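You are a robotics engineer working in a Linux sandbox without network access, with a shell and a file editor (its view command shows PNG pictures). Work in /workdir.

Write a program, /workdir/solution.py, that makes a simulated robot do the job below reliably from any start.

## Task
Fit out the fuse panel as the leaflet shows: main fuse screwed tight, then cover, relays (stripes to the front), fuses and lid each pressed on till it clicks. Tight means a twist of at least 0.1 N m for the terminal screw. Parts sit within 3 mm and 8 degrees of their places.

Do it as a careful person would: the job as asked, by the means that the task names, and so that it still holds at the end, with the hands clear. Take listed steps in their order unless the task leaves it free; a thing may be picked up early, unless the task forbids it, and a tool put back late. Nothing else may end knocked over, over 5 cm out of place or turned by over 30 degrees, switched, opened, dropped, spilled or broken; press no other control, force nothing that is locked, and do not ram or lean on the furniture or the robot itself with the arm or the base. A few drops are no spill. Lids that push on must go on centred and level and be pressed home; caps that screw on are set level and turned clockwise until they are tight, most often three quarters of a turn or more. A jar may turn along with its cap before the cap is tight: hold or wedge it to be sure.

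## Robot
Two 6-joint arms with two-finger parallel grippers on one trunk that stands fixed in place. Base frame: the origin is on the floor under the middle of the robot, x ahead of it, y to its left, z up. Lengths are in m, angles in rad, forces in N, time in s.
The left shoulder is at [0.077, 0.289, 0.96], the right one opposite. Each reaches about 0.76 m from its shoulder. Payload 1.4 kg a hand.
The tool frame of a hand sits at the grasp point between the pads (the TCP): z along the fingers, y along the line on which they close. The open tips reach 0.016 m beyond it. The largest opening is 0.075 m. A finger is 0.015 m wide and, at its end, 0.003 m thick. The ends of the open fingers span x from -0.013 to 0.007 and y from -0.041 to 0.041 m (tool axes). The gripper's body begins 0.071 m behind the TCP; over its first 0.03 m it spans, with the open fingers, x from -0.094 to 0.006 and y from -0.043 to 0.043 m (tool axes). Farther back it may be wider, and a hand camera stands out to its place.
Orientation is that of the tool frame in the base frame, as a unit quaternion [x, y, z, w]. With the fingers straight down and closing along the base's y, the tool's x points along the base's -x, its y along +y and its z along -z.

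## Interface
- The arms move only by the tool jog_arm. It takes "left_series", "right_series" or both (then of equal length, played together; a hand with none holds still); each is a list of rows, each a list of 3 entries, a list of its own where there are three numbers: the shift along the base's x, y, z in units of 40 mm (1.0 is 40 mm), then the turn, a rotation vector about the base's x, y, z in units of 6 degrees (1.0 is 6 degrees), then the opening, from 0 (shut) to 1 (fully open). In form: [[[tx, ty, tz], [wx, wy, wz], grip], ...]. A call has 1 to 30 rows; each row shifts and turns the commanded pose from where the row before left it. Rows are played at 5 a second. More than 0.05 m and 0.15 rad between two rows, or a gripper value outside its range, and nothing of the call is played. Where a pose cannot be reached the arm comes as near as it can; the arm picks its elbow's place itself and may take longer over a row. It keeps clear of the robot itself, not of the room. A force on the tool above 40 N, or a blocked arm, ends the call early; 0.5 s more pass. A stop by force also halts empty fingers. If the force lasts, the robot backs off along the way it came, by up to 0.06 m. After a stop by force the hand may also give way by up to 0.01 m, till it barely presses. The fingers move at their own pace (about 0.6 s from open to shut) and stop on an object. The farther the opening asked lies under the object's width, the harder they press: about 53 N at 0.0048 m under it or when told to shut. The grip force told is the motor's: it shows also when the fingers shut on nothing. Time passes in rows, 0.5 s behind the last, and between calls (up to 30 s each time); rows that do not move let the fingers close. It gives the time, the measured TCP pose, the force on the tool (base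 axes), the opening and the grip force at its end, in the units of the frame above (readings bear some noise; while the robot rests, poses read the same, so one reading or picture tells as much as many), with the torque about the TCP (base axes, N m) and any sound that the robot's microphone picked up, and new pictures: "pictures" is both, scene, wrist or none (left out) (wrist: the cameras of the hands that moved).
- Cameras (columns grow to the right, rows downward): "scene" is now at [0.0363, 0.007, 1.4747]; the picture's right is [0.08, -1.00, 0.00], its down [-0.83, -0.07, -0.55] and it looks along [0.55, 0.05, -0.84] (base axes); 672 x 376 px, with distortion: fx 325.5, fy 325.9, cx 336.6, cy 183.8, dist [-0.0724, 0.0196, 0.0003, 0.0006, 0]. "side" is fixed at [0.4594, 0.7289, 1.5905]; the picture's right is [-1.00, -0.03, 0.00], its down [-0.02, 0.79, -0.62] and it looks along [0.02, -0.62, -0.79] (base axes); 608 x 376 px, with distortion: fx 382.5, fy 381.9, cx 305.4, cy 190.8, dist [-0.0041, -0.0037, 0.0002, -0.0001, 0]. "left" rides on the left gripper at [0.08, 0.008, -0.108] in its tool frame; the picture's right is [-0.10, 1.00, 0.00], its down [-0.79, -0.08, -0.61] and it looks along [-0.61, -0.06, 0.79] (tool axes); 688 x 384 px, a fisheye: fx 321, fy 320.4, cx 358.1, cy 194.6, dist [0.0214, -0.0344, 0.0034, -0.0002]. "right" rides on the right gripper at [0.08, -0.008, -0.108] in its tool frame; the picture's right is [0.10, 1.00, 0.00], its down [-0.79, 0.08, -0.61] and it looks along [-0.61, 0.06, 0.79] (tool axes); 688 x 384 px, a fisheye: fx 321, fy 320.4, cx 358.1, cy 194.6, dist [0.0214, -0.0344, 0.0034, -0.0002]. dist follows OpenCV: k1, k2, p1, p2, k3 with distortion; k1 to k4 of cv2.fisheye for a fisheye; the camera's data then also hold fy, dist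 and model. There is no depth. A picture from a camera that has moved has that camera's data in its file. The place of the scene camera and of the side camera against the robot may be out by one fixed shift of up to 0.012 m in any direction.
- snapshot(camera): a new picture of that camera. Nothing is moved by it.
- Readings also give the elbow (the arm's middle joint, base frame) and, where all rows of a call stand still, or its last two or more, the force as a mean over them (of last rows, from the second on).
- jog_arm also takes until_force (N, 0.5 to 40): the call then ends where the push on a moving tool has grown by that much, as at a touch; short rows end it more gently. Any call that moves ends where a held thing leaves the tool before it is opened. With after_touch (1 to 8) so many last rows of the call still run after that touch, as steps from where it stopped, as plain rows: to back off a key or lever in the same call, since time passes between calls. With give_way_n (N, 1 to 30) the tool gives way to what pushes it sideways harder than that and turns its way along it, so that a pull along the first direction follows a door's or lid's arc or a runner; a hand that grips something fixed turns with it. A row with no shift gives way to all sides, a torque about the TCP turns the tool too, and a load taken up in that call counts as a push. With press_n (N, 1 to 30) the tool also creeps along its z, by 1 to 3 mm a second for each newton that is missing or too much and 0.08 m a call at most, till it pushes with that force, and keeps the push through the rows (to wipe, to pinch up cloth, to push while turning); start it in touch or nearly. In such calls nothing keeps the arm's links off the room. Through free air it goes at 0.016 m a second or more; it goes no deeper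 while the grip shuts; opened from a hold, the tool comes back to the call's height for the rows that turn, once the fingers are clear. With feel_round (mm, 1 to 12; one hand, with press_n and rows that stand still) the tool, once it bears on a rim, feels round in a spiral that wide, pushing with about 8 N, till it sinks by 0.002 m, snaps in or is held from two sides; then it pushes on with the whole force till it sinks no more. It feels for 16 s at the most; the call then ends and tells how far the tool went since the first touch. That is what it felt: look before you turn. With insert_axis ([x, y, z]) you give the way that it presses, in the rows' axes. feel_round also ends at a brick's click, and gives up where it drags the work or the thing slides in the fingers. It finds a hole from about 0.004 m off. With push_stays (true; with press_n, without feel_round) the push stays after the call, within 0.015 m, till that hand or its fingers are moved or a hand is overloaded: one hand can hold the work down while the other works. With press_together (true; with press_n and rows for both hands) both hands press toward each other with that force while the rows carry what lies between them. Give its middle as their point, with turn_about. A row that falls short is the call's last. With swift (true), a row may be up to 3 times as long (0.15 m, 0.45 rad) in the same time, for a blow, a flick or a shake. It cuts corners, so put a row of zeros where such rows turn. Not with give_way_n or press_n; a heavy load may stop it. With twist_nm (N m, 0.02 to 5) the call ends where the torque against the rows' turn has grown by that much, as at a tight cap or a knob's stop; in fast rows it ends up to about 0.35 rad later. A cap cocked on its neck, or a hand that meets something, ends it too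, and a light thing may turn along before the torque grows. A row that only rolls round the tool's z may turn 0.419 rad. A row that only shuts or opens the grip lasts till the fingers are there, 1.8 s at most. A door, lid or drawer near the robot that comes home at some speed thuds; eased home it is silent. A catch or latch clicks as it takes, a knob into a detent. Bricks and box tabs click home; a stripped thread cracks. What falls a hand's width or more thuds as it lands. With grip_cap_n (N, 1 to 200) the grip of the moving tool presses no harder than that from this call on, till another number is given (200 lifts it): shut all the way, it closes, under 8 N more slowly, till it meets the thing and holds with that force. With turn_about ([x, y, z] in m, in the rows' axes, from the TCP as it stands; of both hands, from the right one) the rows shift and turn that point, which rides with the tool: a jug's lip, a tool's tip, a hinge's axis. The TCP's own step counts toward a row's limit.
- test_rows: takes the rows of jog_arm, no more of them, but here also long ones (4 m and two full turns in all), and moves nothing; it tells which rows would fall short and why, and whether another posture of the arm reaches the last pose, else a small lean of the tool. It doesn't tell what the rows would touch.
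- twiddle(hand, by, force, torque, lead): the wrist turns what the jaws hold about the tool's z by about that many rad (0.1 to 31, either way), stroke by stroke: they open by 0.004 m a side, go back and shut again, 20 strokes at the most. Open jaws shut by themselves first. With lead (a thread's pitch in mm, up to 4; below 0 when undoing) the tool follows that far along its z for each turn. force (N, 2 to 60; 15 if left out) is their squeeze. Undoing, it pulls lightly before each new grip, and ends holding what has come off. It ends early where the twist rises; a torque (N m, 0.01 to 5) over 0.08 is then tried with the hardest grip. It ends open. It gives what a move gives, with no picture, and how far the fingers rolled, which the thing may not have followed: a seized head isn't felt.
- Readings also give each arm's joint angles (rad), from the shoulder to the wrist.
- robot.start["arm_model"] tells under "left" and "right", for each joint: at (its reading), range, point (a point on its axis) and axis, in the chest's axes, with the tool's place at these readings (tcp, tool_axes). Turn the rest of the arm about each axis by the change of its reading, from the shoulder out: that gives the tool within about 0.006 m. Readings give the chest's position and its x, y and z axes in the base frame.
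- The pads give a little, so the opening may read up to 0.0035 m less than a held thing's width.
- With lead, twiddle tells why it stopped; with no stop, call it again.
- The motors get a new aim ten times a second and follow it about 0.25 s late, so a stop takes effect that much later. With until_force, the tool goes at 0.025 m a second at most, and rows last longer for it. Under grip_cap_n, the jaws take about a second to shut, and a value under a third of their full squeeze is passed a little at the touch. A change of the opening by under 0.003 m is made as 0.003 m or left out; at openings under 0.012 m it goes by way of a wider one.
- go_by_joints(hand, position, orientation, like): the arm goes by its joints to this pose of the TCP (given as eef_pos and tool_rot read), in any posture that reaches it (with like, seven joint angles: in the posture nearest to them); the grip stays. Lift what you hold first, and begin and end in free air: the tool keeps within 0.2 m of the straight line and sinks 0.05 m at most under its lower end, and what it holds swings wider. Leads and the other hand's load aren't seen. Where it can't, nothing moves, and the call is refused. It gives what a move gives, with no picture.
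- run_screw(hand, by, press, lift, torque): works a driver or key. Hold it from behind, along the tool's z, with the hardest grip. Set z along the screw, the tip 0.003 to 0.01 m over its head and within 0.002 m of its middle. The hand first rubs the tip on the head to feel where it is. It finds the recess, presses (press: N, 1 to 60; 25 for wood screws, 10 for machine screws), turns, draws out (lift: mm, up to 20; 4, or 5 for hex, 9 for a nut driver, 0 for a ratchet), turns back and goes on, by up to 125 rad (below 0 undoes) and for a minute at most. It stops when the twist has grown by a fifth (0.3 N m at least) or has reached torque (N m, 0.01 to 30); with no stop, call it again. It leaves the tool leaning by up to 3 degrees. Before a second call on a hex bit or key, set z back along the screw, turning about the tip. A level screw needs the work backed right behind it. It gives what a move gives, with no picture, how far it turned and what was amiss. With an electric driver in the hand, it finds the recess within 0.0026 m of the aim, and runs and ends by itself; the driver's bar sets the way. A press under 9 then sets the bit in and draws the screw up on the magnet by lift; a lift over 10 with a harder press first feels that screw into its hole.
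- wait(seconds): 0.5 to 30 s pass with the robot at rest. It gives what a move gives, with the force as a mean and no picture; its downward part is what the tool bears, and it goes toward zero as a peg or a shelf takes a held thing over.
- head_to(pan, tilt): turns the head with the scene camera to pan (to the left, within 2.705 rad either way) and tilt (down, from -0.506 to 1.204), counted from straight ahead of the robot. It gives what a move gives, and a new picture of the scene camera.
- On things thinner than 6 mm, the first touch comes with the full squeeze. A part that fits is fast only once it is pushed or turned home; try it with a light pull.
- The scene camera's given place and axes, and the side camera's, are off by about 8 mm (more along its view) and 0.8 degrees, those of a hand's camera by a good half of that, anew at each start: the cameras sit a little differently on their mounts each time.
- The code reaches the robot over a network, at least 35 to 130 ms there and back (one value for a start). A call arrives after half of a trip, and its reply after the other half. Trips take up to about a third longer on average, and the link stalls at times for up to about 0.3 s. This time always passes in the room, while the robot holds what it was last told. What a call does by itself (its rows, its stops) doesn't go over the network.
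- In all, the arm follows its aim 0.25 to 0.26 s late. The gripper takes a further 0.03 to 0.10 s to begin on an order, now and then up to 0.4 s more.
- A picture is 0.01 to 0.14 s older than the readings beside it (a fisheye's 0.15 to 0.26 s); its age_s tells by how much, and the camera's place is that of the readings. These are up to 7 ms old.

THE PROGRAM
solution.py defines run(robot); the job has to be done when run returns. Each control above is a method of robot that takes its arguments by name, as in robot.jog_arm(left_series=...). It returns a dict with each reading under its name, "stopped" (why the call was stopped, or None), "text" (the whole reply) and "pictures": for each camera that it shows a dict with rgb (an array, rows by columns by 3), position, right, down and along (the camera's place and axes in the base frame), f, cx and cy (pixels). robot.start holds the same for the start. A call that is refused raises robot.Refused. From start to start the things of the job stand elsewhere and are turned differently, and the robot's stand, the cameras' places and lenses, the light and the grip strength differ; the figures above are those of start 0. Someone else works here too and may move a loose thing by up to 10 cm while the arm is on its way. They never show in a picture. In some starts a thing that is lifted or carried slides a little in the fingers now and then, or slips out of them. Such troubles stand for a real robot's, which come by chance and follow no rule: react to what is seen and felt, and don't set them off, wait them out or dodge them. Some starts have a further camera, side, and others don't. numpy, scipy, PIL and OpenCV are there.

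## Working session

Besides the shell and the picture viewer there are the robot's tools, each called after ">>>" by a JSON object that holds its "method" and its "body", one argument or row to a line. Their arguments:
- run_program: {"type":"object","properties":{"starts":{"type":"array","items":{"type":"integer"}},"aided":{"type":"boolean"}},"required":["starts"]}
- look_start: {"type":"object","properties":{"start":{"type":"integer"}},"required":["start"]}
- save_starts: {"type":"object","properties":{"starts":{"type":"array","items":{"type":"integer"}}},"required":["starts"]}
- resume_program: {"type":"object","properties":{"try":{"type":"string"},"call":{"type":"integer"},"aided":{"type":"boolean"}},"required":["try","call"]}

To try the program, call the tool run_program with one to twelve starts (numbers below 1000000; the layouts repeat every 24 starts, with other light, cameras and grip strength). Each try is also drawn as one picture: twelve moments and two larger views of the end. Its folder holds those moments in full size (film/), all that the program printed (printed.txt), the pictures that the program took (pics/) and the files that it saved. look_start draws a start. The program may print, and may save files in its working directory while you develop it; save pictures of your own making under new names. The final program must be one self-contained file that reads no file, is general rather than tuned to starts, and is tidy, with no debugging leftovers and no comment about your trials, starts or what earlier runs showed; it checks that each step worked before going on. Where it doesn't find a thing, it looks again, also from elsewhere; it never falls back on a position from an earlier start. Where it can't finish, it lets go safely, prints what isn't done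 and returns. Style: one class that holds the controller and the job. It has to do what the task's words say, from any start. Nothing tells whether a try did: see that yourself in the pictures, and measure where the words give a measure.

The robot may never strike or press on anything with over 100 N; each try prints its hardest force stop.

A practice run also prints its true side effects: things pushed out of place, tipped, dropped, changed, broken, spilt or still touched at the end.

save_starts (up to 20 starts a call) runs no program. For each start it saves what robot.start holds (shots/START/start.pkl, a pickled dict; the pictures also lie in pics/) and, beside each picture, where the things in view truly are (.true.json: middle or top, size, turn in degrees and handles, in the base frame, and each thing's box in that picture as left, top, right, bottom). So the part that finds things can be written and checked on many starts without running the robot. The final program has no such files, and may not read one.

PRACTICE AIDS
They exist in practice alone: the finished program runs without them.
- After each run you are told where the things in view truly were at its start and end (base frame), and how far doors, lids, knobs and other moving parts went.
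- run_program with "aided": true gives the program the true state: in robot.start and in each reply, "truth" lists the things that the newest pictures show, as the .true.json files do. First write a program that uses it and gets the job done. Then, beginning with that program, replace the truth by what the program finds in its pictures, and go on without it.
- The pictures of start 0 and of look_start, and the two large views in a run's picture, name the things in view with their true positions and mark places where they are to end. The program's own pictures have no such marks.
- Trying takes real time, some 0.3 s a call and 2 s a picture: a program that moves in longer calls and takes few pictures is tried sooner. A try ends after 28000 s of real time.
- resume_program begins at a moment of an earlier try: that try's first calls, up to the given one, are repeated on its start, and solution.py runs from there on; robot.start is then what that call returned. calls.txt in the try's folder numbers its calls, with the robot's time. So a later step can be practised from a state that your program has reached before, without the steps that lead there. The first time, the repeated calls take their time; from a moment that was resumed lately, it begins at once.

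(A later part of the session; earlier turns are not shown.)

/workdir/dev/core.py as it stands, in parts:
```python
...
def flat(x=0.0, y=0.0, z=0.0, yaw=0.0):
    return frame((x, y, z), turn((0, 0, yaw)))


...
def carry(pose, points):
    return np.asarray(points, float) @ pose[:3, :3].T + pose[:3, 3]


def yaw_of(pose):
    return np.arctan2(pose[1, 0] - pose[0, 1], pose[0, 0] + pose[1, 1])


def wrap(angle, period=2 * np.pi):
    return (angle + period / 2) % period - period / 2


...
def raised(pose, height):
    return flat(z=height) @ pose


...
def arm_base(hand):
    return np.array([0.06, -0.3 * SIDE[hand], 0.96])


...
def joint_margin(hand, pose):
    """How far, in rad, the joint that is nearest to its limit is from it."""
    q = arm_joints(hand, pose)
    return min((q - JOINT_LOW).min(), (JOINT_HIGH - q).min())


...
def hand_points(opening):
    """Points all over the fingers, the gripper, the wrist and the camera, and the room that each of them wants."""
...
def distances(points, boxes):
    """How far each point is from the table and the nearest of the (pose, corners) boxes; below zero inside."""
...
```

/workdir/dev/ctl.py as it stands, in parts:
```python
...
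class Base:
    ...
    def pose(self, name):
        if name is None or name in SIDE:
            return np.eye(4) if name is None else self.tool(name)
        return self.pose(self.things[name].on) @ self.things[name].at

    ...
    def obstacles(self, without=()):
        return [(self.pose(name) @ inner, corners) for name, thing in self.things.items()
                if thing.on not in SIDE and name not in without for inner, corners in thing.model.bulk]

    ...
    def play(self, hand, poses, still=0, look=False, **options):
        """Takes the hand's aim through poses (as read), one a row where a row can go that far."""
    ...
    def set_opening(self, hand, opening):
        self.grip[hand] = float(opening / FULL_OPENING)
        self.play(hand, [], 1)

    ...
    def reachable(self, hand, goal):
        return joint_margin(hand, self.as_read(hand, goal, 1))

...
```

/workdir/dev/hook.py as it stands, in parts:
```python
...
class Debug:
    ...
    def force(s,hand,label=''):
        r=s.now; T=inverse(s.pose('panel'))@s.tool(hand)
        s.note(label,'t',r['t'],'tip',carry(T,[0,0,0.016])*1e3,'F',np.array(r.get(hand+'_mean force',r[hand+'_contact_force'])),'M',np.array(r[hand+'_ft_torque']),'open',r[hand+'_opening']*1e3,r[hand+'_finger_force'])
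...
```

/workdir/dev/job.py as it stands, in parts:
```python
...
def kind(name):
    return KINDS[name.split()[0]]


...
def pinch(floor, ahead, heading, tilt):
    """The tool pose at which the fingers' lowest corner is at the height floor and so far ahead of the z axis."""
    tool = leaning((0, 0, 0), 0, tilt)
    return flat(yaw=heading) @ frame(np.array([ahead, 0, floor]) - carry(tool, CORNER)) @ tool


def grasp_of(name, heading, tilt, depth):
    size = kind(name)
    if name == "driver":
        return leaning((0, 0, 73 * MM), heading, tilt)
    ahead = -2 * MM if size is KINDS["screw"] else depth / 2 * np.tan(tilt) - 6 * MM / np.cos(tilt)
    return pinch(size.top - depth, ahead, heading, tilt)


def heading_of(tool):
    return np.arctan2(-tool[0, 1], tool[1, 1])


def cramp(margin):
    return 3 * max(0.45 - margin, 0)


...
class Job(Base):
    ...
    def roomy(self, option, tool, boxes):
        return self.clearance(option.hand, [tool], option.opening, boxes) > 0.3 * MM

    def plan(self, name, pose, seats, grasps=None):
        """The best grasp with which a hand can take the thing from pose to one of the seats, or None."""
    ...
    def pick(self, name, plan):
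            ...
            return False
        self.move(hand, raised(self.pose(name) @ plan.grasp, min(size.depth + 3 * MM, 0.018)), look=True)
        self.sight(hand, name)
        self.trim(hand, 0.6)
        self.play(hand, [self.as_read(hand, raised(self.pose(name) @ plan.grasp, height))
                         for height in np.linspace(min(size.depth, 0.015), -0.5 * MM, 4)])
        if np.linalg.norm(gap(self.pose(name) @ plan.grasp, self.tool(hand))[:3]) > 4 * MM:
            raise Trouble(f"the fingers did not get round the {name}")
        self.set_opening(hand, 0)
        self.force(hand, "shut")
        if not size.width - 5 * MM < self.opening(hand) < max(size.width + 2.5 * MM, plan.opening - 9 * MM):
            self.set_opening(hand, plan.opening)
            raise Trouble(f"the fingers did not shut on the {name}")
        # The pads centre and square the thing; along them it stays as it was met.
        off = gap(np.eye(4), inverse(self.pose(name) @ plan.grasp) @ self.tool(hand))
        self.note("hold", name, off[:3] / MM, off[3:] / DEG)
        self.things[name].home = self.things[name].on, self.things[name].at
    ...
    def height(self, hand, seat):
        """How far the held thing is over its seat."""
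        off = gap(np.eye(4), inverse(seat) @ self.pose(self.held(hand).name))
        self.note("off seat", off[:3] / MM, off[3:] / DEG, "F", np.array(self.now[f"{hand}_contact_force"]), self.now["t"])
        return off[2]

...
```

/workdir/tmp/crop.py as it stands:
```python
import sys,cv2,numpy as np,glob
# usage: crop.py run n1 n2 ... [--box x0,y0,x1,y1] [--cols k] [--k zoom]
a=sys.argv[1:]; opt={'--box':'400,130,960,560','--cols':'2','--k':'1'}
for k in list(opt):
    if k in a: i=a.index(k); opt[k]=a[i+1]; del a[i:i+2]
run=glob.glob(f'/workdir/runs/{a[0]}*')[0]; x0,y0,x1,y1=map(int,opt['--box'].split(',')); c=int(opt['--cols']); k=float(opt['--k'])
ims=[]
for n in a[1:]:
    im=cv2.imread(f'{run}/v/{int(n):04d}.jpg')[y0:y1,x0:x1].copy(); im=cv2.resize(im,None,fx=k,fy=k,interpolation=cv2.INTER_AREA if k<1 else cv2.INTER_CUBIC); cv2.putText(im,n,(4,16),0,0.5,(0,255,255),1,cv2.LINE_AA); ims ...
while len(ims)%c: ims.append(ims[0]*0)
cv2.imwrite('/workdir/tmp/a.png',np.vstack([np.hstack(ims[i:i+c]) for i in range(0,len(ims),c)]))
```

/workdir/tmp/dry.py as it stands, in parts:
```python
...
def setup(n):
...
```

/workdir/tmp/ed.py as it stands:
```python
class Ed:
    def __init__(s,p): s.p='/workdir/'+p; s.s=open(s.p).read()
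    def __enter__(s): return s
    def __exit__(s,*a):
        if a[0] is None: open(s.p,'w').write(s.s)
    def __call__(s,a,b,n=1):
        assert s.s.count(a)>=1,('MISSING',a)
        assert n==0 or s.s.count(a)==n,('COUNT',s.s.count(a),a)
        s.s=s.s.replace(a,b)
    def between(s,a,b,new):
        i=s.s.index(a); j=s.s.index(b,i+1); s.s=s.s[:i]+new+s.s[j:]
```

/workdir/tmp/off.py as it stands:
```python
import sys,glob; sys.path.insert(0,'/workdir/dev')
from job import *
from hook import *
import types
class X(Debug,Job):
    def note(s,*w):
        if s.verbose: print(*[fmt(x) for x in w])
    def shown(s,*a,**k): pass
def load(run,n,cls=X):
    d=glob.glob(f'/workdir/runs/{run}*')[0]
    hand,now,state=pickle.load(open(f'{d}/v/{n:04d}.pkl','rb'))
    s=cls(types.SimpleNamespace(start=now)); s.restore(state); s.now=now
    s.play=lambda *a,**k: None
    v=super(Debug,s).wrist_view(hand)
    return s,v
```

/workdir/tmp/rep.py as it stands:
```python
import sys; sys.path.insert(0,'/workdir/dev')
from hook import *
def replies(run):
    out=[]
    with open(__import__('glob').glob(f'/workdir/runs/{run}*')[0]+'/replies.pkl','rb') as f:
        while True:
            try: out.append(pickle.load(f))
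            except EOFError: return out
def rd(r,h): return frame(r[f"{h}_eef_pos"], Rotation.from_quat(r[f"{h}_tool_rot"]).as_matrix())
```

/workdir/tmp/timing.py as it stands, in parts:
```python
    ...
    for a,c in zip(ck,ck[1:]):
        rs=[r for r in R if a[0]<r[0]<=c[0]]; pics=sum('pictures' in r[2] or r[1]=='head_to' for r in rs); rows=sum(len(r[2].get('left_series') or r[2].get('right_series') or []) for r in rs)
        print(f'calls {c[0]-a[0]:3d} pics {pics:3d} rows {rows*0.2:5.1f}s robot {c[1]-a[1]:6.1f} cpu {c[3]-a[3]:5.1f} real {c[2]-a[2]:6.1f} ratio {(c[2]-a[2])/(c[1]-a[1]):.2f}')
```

View /workdir/runs/042_start43/film.png

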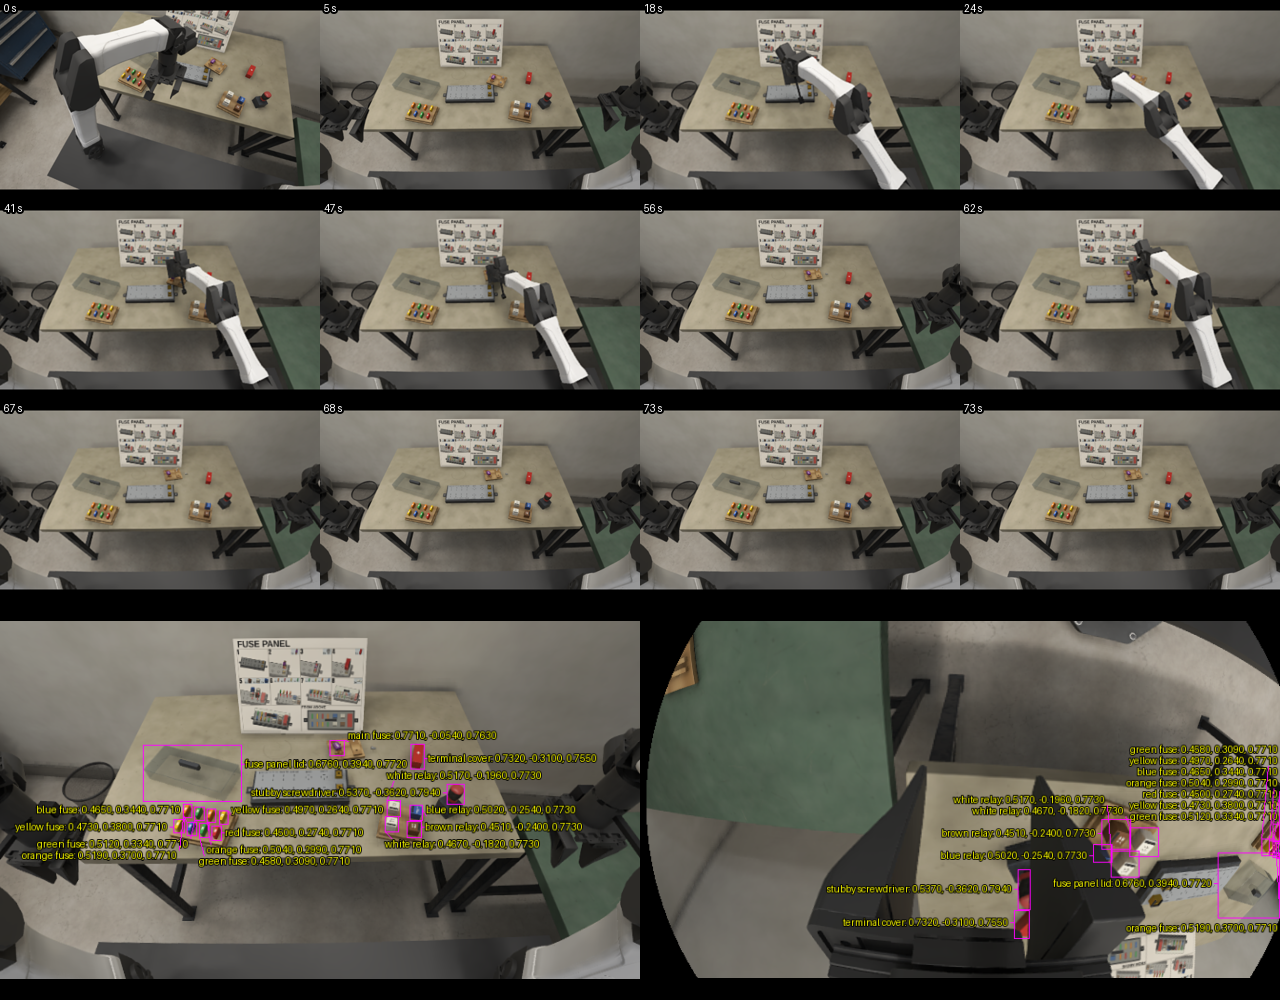

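```bash
cd /workdir && cat > tmp/tr.py <<'E'
import sys; sys.path.insert(0,'/workdir/tmp')
from rep import *
R=replies(sys.argv[1]); a,b=int(sys.argv[2]),int(sys.argv[3]); words=sys.argv[4:]
for n,k,kw,r in R:
    if not a<=n<=b: continue
    h='left' if 'left_series' in kw else 'right'
    print(n,r['t'],h,r[h+'_eef_pos'],'F',r[h+'_contact_force'],'open',r[h+'_opening'],r['stopped'] or '',[(t['name'][-6:],t['centre'],t['yaw'],t['tilt']) for t in r.get('truth') or [] if any(w in t['name'] for w in words)])
E
python3 tmp/tr.py 042 10 20 main screw tray; python3 tmp/crop.py 042 11 12 13 20 --cols 2 --box 200,0,1200,768 --k 0.8
```

```text
10 26.0 right [0.6129, 0.0501, 0.8438] F [1.5, 0.6, -0.3] open 0.0399  [('n fuse', [0.734, -0.082, 0.763], -114.0, 0), (' screw', [0.69, -0.126, 0.76], -114.0, 0), (' screw', [0.73, -0.144, 0.76], -114.0, 0)]
11 28.0 right [0.6081, -0.1148, 0.8707] F [-0.8, -0.3, -1.2] open 0.0399  [('n fuse', [0.734, -0.082, 0.763], -114.0, 0), (' screw', [0.69, -0.126, 0.76], -114.0, 0), (' screw', [0.73, -0.144, 0.76], -114.0, 0)]
12 41.4 right [0.7157, -0.0761, 0.8258] F [-0.1, 0.3, 1.2] open 0.0521  [('n fuse', [0.734, -0.082, 0.763], -114.0, 0), (' screw', [0.69, -0.126, 0.76], -114.0, 0), (' screw', [0.73, -0.144, 0.76], -114.0, 0)]
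13 43.0 right [0.7152, -0.0774, 0.8039] F [-1.3, -0.1, 0.9] open 0.0521  [('n fuse', [0.734, -0.082, 0.763], -114.0, 0), (' screw', [0.69, -0.126, 0.76], -114.0, 0), (' screw', [0.73, -0.144, 0.76], -114.0, 0)]
14 44.9 right [0.7146, -0.0785, 0.7903] F [2.7, 1.7, -1.5] open 0.0521  [('n fuse', [0.734, -0.082, 0.763], -114.0, 0), (' screw', [0.69, -0.126, 0.76], -114.0, 0), (' screw', [0.73, -0.144, 0.76], -114.0, 0)]
15 46.3 right [0.7155, -0.0777, 0.7916] F [-0.3, 0.5, -0.3] open 0.0  [('n fuse', [0.771, -0.054, 0.763], -66.0, 0), (' screw', [0.782, -0.176, 0.744], 172.0, 75), (' screw', [0.803, -0.111, 0.76], -79.0, 16)]
16 47.5 right [0.7138, -0.078, 0.7886] F [1.3, 0.3, -0.8] open 0.0518  [('n fuse', [0.771, -0.054, 0.763], -66.0, 0), (' screw', [0.781, -0.176, 0.744], 172.0, 76), (' screw', [0.803, -0.111, 0.76], -79.0, 16)]
17 49.1 right [0.7143, -0.0784, 0.8249] F [4.4, 1.2, -1.0] open 0.0518  [('n fuse', [0.771, -0.054, 0.763], -66.0, 0), (' screw', [0.781, -0.176, 0.744], 172.0, 76), (' screw', [0.803, -0.111, 0.76], -79.0, 16)]
18 54.4 right [0.264, -0.4625, 0.9705] F [2.8, -1.0, 0.5] open 0.0518  [('n fuse', [0.771, -0.054, 0.763], -66.0, 0), (' screw', [0.781, -0.176, 0.744], 172.0, 76), (' screw', [0.803, -0.111, 0.76], -79.0, 16)]
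19 55.5 right [0.2633, -0.4621, 0.9702] F [1.1, -0.2, 0.3] open 0.0518  [('n fuse', [0.771, -0.054, 0.763], -66.0, 0), (' screw', [0.781, -0.176, 0.744], 172.0, 76), (' screw', [0.803, -0.111, 0.76], -79.0, 16)]
20 61.5 right [0.6077, -0.1, 0.8725] F [-2.0, -1.4, -0.3] open 0.0518  [('n fuse', [0.771, -0.054, 0.763], -66.0, 0), (' screw', [0.781, -0.176, 0.744], 172.0, 76), (' screw', [0.803, -0.111, 0.76], -79.0, 16)]
```

View /workdir/tmp/a.png

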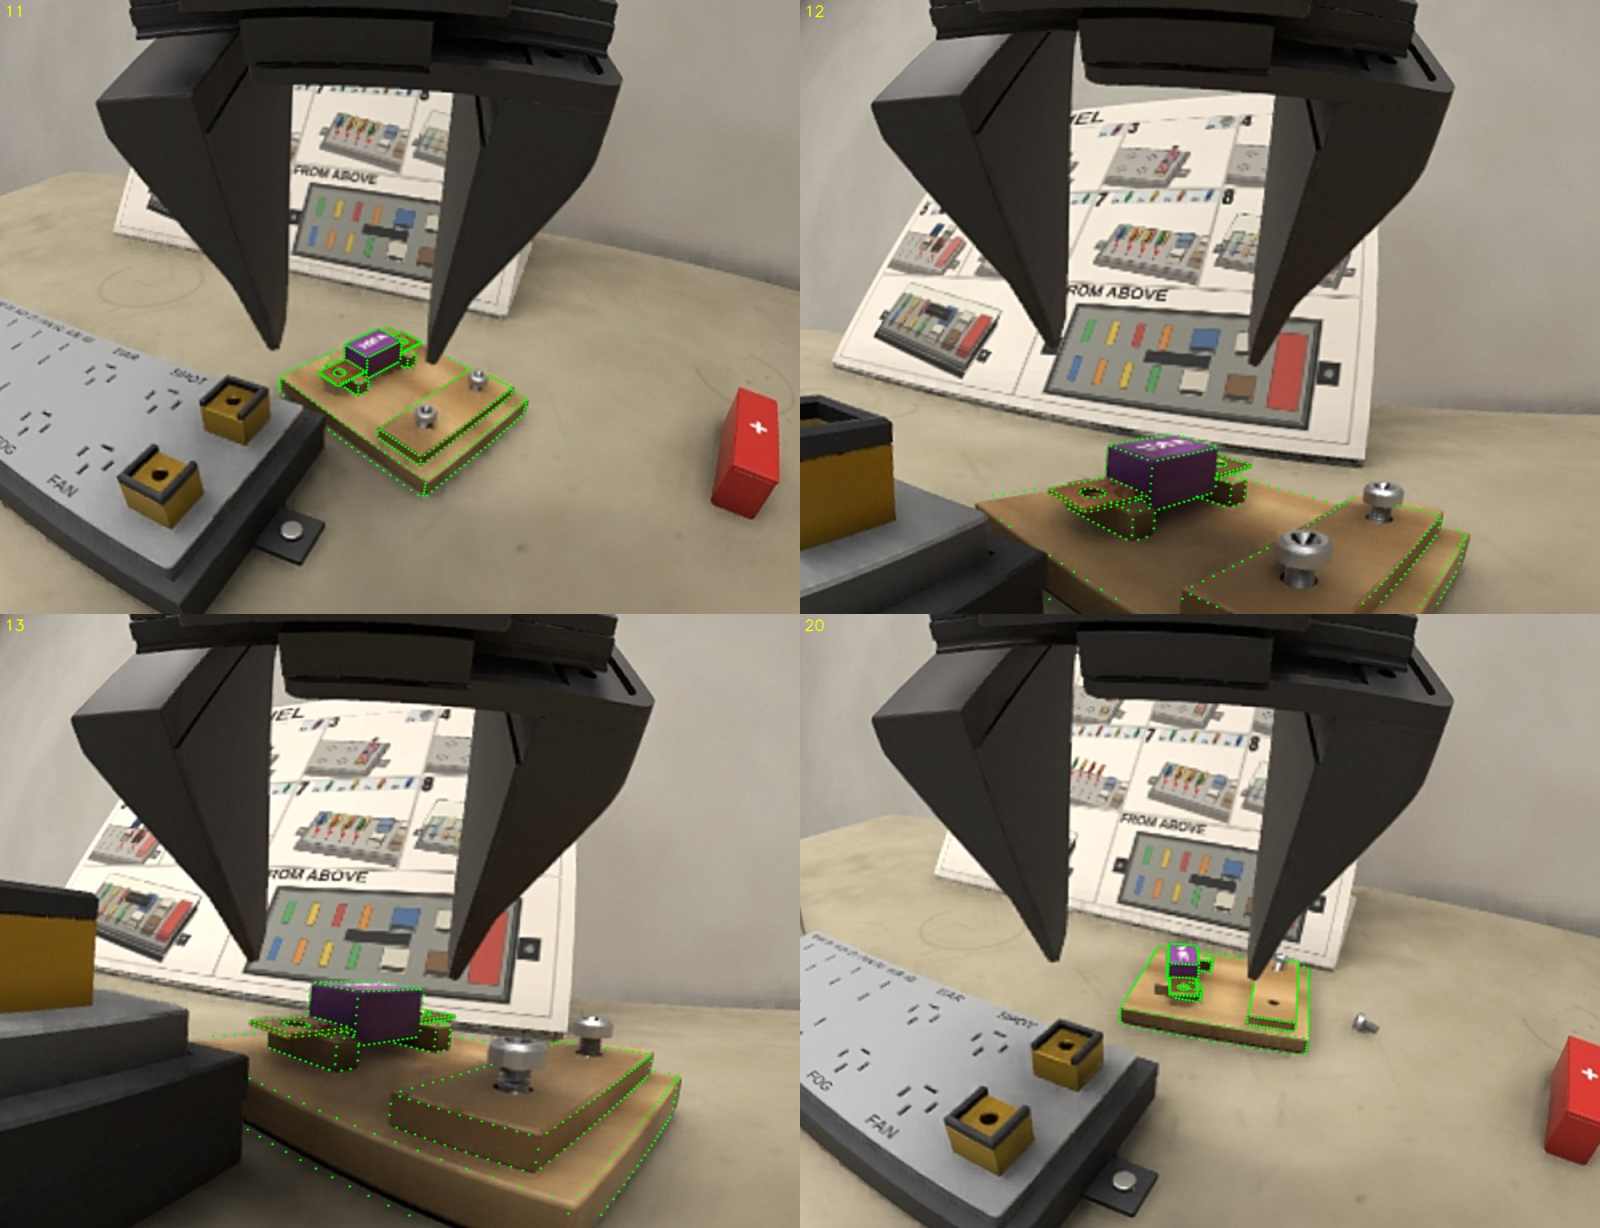

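```bash
cd /workdir && awk -F'[][]' '$2>=106 && $2<=124' runs/038_start38/dbg.txt | grep -v -E "shift|travel" | cut -c1-170; python3 tmp/tr.py 038 108 124 cover | cut -c1-200; cd tmp; python3 - <<'E'
from dry import *
for n in range(24):
    s,miss=setup(n); out=[]
    for name in ('main fuse','cover'):
        P=s.pose(name); d=P[:3,3]-arm_base('right')
        out.append(f"{name} r={np.hypot(*d[:2]):.3f} mis={wrap(np.arctan2(d[1],d[0])-yaw_of(P),np.pi)/DEG:5.0f}")
    print(n,*out,miss)
E
```

```text
[106] ===== 7 cover 270.50 cpu 62.00
[106] CHECKPOINT s7 call 106 t 270.50 real 820.52
[107] locate cover 0.41 50 [57.47  6.31  0.55] [ 0.06 -0.05 -2.06]
[108] locate cover 0.77 116 [ 7.50 -0.06 -0.54] [ 0.04  0.01 -4.12]
[108] pick cover right tilt 57.00 heading 35.88 margin 0.30
[109] locate cover 0.39 52 [-50.33  30.45   1.04] [ 0.01 -0.05  2.63]
[109] TROUBLE cover the cover does not show where it should
[112] survey stand [ 0.48 -0.32] -18.00 0.82
[112] survey fuse rack [0.47 0.29] 24.00 0.60
[112] survey relay rack [ 0.43 -0.16] -6.00 0.74
[112] survey tray [ 0.62 -0.16] -12.00 0.89
[112] survey cover [ 0.67 -0.30] -90.00 0.79
[112] survey lid [0.64 0.35] 6.00 0.80
[113] locate cover 0.85 106 [ 6.13 -1.22 -0.99] [-0.01 -0.00 -0.51]
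[113] pick cover right tilt 57.00 heading 59.49 margin 0.47
[114] locate cover 0.82 123 [2.77 3.44 0.97] [-0.20 -0.15  0.32]
[115] locate cover 0.75 112 [0.37 1.90 0.88] [-0.34 -0.10  0.06]
[117] shut t 308.90 tip [ 112.66 -347.58   -3.84] F [ 0.21 -0.36  1.22] M [-0.11  0.07 -0.06] open 28.30 53.10
[117] hold cover [-0.29 -0.46  0.40] [-0.18 -0.41 -0.27]
[120] off seat [ 0.39 -0.44 -4.35] [ 0.14  0.01 -0.13] F [-0.60  0.10 -0.40] 319.10
[123] locate cover 0.72 108 [-0.43 -3.73 -0.40] [  0.05  -0.04 -15.78]
[123] pick cover right tilt 25.00 heading -43.39 margin 0.49
[124] locate cover 0.79 90 [ 2.76  0.07 -0.52] [ 0.01 -0.01  0.15]
108 274.7 right [0.6399, -0.3131, 0.903] F [-0.3, 1.0, -0.6] open 0.0434  [(' cover', [0.744, -0.316, 0.755], -5.0, 0)]
109 281.8 right [0.7334, -0.3252, 0.8261] F [1.4, 0.2, -0.1] open 0.0744  [(' cover', [0.671, -0.291, 0.755], 0.0, 0)]
110 283.7 right [0.7348, -0.3255, 0.8584] F [-1.8, -0.2, 0.1] open 0.0744  [(' cover', [0.671, -0.291, 0.755], 0.0, 0)]
111 288.2 right [0.2394, -0.4752, 0.9741] F [0.5, 0.1, -0.6] open 0.0744  [(' cover', [0.671, -0.291, 0.755], 0.0, 0)]
112 289.3 right [0.2393, -0.4751, 0.9741] F [0.2, -0.2, 0.5] open 0.0744  [(' cover', [0.671, -0.291, 0.755], 0.0, 0)]
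113 294.7 right [0.6525, -0.2882, 0.8737] F [5.3, 0.3, 0.7] open 0.0744  [(' cover', [0.671, -0.291, 0.755], 0.0, 0)]
114 304.4 right [0.6592, -0.3045, 0.8162] F [-2.8, 1.4, -0.2] open 0.0554  [(' cover', [0.671, -0.291, 0.755], 0.0, 0)]
115 305.7 right [0.6633, -0.3011, 0.7999] F [-1.7, 0.3, 1.1] open 0.0554  [(' cover', [0.671, -0.291, 0.755], 0.0, 0)]
116 307.3 right [0.6635, -0.2992, 0.7817] F [-0.6, -0.4, 0.8] open 0.0554  [(' cover', [0.671, -0.291, 0.755], 0.0, 0)]
117 308.9 right [0.664, -0.2985, 0.7813] F [2.4, -1.2, 1.8] open 0.0283  [(' cover', [0.675, -0.282, 0.755], -30.0, 0)]
118 310.2 right [0.6645, -0.299, 0.8017] F [4.8, -1.3, -1.3] open 0.0283  [(' cover', [0.675, -0.282, 0.774], -30.0, 1)]
119 317.0 right [0.6072, -0.3062, 0.8133] F [-1.0, -0.2, 1.9] open 0.0283  [(' cover', [0.623, -0.323, 0.779], -133.0, 0)]
120 319.1 right [0.6054, -0.3057, 0.7889] F [-0.6, 0.1, -0.4] open 0.0283  [(' cover', [0.622, -0.322, 0.755], -133.0, 0)]
121 320.1 right [0.6055, -0.3059, 0.7891] F [0.1, 0.1, 1.0] open 0.0384  [(' cover', [0.622, -0.322, 0.755], -133.0, 0)]
122 321.4 right [0.6055, -0.3065, 0.8098] F [2.0, 0.0, -0.8] open 0.0384  [(' cover', [0.622, -0.322, 0.755], -133.0, 0)]
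123 324.3 right [0.6097, -0.3164, 0.8731] F [-3.2, 0.7, -1.1] open 0.0384  [(' cover', [0.622, -0.322, 0.755], -133.0, 0)]
124 326.7 right [0.622, -0.3198, 0.8144] F [1.0, -0.4, 0.3] open 0.0384  [(' cover', [0.622, -0.322, 0.755], -133.0, 0)]
0 main fuse r=0.612 mis=   12 cover r=0.459 mis=  -10 []
1 main fuse r=0.715 mis=   28 cover r=0.618 mis=   20 []
2 main fuse r=0.564 mis=  -13 cover r=0.661 mis=  -17 []
3 main fuse r=0.528 mis=   57 cover r=0.585 mis=   82 []
4 main fuse r=0.664 mis=   27 cover r=0.605 mis=   32 []
5 main fuse r=0.570 mis=  -22 cover r=0.701 mis=    0 []
6 main fuse r=0.586 mis=   40 cover r=0.580 mis=   -1 []
7 main fuse r=0.637 mis=   36 cover r=0.673 mis=   20 []
8 main fuse r=0.488 mis=   30 cover r=0.375 mis=   17 []
9 main fuse r=0.596 mis=   21 cover r=0.660 mis=   15 []
10 main fuse r=0.560 mis=   25 cover r=0.554 mis=   59 []
11 main fuse r=0.549 mis=    4 cover r=0.596 mis=  -11 []
12 main fuse r=0.621 mis=   -9 cover r=0.547 mis=   17 []
13 main fuse r=0.631 mis=   -4 cover r=0.605 mis=   20 []
14 main fuse r=0.579 mis=   27 cover r=0.684 mis=  -86 []
15 main fuse r=0.568 mis=   16 cover r=0.698 mis=  -33 []
16 main fuse r=0.533 mis=    3 cover r=0.516 mis=   30 []
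17 main fuse r=0.537 mis=  -13 cover r=0.544 mis=   -8 []
18 main fuse r=0.547 mis=   35 cover r=0.653 mis=    1 []
19 main fuse r=0.708 mis=   42 cover r=0.672 mis=   15 []
20 main fuse r=0.596 mis=   22 cover r=0.481 mis=   60 []
21 main fuse r=0.425 mis=    3 cover r=0.461 mis=  -30 []
22 main fuse r=0.547 mis=    1 cover r=0.458 mis=  -27 []
23 main fuse r=0.525 mis=   -9 cover r=0.628 mis=  -18 []
```

```bash
cd /workdir && python3 - <<'E'
import sys; sys.path.insert(0,'tmp')
from ed import Ed
with Ed('dev/job.py') as e:
    e.between("    def grasps(self,","    def roomy(",'''    def grasps(self, name, pose, tilts=range(0, 61, 5), skews=(0,), backs=(0,)):
        """The grasps of a thing at pose that an arm can reach, the best first. Taken askew, the main fuse is held
        from corner to corner, while the cover turns as the fingers shut. A grasp may also lie nearer to the thing's end."""
        size, options = kind(name), []
        for hand, side, tilt, skew, back in itertools.product(SIDE, range(size.sides), np.array(tilts) * DEG, np.array(skews) * DEG, backs):
            spot = flat(yaw=side * 2 * np.pi / size.sides) @ flat(-back)
            depth = 9 * MM if skew else size.depth
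            grasp, hold = (spot @ grasp_of(name, share * skew, tilt, depth) for share in (1, 0.25))
            across = (size.width + (depth * np.tan(tilt) + 12 * MM * np.cos(tilt)) * abs(np.sin(skew))) / np.cos(skew)
            least = size.width
            if skew and name == "main fuse":
                grasp = hold = spot @ pinch(size.top - 12 * MM, MM, skew, tilt)
                across = least = size.width * np.cos(skew) + 27.8 * MM * abs(np.sin(skew))
            if joint_margin(hand, pose @ grasp) > -0.3 and across < 70 * MM:
                margin = min(self.reachable(hand, raised(pose @ grasp, lift)) for lift in (0, 0.04))
                if margin > 0.04:
                    options.append(SimpleNamespace(
                        hand=hand, grasp=grasp, hold=hold, tilt=tilt, skew=skew, margin=margin, widths=(least - 5 * MM, across + 2.5 * MM),
                        opening=min(across + 11 * MM, FULL_OPENING), cost=cramp(margin) + abs(tilt - 15 * DEG) + abs(skew) + 10 * back))
        return sorted(options, key=lambda option: option.cost)

''')
    e.between('        rough = {"cover"','        grasps = list(itertools.islice','''        rough = {"cover": (range(-50, 51, 10), (0, 11 * MM, 22 * MM)), "main fuse": ((0, 45, -45, 56, -56, 67, -67), (0,))}
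        grasps = self.grasps(name, pose, range(21, 64, 3), *rough[name]) if name in rough else self.grasps(name, pose)
''')
    e('''        self.set_opening(hand, 0)
        self.force(hand, "shut")
        if not size.width - 5 * MM < self.opening(hand) < max(size.width + 2.5 * MM, plan.opening - 9 * MM):
''','''        self.grip[hand] = 0.0
        if plan.skew:
            self.play(hand, [], 6, grip_cap_n=5)
            self.force(hand, "gently")
        self.play(hand, [], 1, grip_cap_n=200)
        self.force(hand, "shut")
        if not plan.widths[0] < self.opening(hand) < plan.widths[1]:
''')
    e("abs(tilt - 15 * DEG) + abs(skew) + 10 * back","abs(tilt - 15 * DEG) + 2 * abs(skew) + 10 * back")
E
cd tmp; python3 dry.py 19 1 4 14 3
```

```text
19 !!main fuse(0) sR55 sR45 DR60:104/128 cR55 r*[15,0,m0.71,0.50,-0.25]R60 rR50 rR45 rR40 fL35 fL35 fL40 fL40 fL25 fL25 fL30 fL30 lL45 [] 9s
1 !!main fuse(0) sR60 sR55 DR50:104/128 cR35 rR50 rR45 rR40 r*[15,0,m0.71,0.49,-0.26]R30 fL40 fL40 fL45 fL50 fL25 fL30 fL35 fL40 lL50 [] 8s
4 !!main fuse(4) sR50 sR40 DR40:104/128 cR35 rR60 rR40 rR35 rR25 fL25 fL25 fL25 fL30 fL15 fL15 fL15 fL20 lL35 [] 10s
14 mR30 sR30 sR25 DR40:104/128 c*[57,-50,m0.13,0.54,-0.42]R30 rL55 rR40 rL30 rR30 fL25 fL25 fL25 fL30 fL15 fL15 fL15 fL20 lL30 [] 12s
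3 mR25 sR20 sR15 DR30:128/128 c*[42,30,m0.45,0.54,-0.45]R15 rR40 rR20 rR20 rR15 fL15 fL20 fL20 fL25 fL15 fL15 fL15 fL15 lL25 [] 18s
```

```bash
cd /workdir/tmp; cat > t40.py <<'E'
from dry import *
for n in (19,1,4):
    s,_=setup(n); name='main fuse'; pose=s.pose(name); boxes=s.obstacles([name])
    G=s.grasps(name,pose,range(21,64,3),(0,45,-45,56,-56,67,-67),(0,))
    for o in G[:14]:
        row=[]
        for D in (12,10,9,8):
            side=np.round(wrap(heading_of(o.grasp)-o.skew)/np.pi)
            g=flat(yaw=side*np.pi)@pinch(0.0105-D*MM,MM,o.skew,o.tilt); T=pose@g
            pts,room=hand_points(o.opening); d=distances(carry(T,pts),boxes)-room; k=d.argmin(); row.append(f'{d[k]/MM:5.1f}@{np.round(pts[k]/MM).astype(int)}')
        print(n,o.hand,f'tilt {o.tilt/DEG:.0f} skew {o.skew/DEG:.0f} m {o.margin:.2f}',*row)
E
python3 t40.py
```

```text
19 right tilt 63 skew 45 m 0.52 -10.8@[ 102  -18 -122]  -8.8@[ 102  -18 -122]  -7.8@[ 102  -18 -122]  -6.8@[ 102  -18 -122]
19 right tilt 60 skew 45 m 0.43  -2.0@[ 102  -18 -122]   0.0@[ 102  -18 -122]   1.0@[ 102  -18 -122]   2.0@[ 102  -18 -122]
19 right tilt 57 skew 45 m 0.30   0.5@[  4 -22  17]   1.2@[  6 -22  17]   1.8@[  6 -22  17]   2.7@[  6 -22  17]
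19 right tilt 63 skew 56 m 0.46 -10.8@[ 102  -18 -122]  -8.8@[ 102  -18 -122]  -7.8@[ 102  -18 -122]  -6.8@[ 102  -18 -122]
19 right tilt 60 skew 56 m 0.36  -2.0@[ 102  -18 -122]   0.0@[ 102  -18 -122]   1.0@[ 102  -18 -122]   2.0@[ 102  -18 -122]
19 right tilt 54 skew 45 m 0.09   0.4@[  4 -22  17]   1.2@[  6 -22  17]   1.8@[  6 -22  17]   2.7@[  6 -22  17]
19 right tilt 57 skew 56 m 0.21  -1.5@[  6 -22  17]   0.5@[ 6 22 17]   1.5@[ 6 22 17]   2.5@[ 6 22 17]
19 right tilt 63 skew 67 m 0.28 -10.8@[ 102  -18 -122]  -8.8@[ 102  -18 -122]  -7.8@[ 102  -18 -122]  -6.8@[ 102  -18 -122]
19 right tilt 60 skew 67 m 0.14  -2.0@[ 102  -18 -122]   0.0@[ 102  -18 -122]   1.0@[ 102  -18 -122]   2.0@[ 102  -18 -122]
1 right tilt 63 skew 0 m 0.16 -14.5@[  88  -18 -134] -12.5@[  88  -18 -134] -11.5@[  88  -18 -134] -11.0@[  68    0 -112]
1 right tilt 63 skew 45 m 0.33 -10.8@[ 102  -18 -122]  -8.8@[ 102  -18 -122]  -7.8@[ 102  -18 -122]  -6.8@[ 102  -18 -122]
1 right tilt 60 skew 45 m 0.20  -2.0@[ 102  -18 -122]   0.0@[ 102  -18 -122]   1.0@[ 102  -18 -122]   2.0@[ 102  -18 -122]
4 right tilt 51 skew 0 m 0.43  -7.1@[  86  -18 -100]  -9.1@[  86  -18 -100] -10.1@[  86  -18 -100] -11.1@[  86  -18 -100]
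4 right tilt 54 skew 0 m 0.55  -8.1@[  86  -18 -100] -10.1@[  86  -18 -100] -11.1@[  86  -18 -100] -10.3@[  94  -18 -111]
4 right tilt 57 skew 0 m 0.65 -14.0@[  94  -18 -111] -12.5@[ 102   18 -122] -11.7@[ 102   18 -122] -10.7@[ 102    0 -122]
4 right tilt 60 skew 0 m 0.73 -13.0@[  86  -18 -100] -15.0@[  86  -18 -100] -16.0@[  86  -18 -100] -16.7@[  86  -18 -100]
4 right tilt 63 skew 0 m 0.79 -10.8@[ 102  -18 -122]  -9.6@[  88   18 -134] -10.4@[  68  -18 -112] -11.0@[  68  -18 -112]
4 right tilt 48 skew 0 m 0.28 -12.0@[  86  -18 -100] -11.8@[  86  -18 -100] -10.8@[  86  -18 -100]  -9.8@[  86  -18 -100]
4 left tilt 63 skew 0 m 0.34 -10.8@[ 102  -18 -122]  -9.6@[  88   18 -134] -10.4@[  68  -18 -112] -11.0@[  68  -18 -112]
4 left tilt 60 skew 0 m 0.21 -13.0@[  86  -18 -100] -15.0@[  86  -18 -100] -16.0@[  86  -18 -100] -16.7@[  86  -18 -100]
4 right tilt 51 skew 45 m 0.51  -0.0@[ 102   18 -122]   1.2@[  6 -22  17]   1.8@[  6 -22  17]   2.7@[  6 -22  17]
4 right tilt 54 skew 45 m 0.62  -3.1@[ 102   18 -122]  -3.1@[ 102   18 -122]  -3.1@[ 102   18 -122]  -3.0@[ 102   18 -122]
4 right tilt 57 skew 45 m 0.71  -5.1@[ 102   18 -122]  -3.1@[ 102   18 -122]  -3.1@[ 102   18 -122]  -3.1@[ 102   18 -122]
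4 right tilt 60 skew 45 m 0.79  -7.6@[ 102   18 -122]  -7.6@[ 102   18 -122]  -7.6@[ 102   18 -122]  -7.6@[ 102   18 -122]
4 right tilt 48 skew 45 m 0.37   0.3@[  4 -22  17]   1.2@[  6 -22  17]   1.8@[  6 -22  17]   2.7@[  6 -22  17]
4 right tilt 63 skew 45 m 0.85 -10.8@[ 102  -18 -122]  -8.8@[ 102  -18 -122]  -7.8@[ 102  -18 -122]  -6.9@[ 102   18 -122]
```

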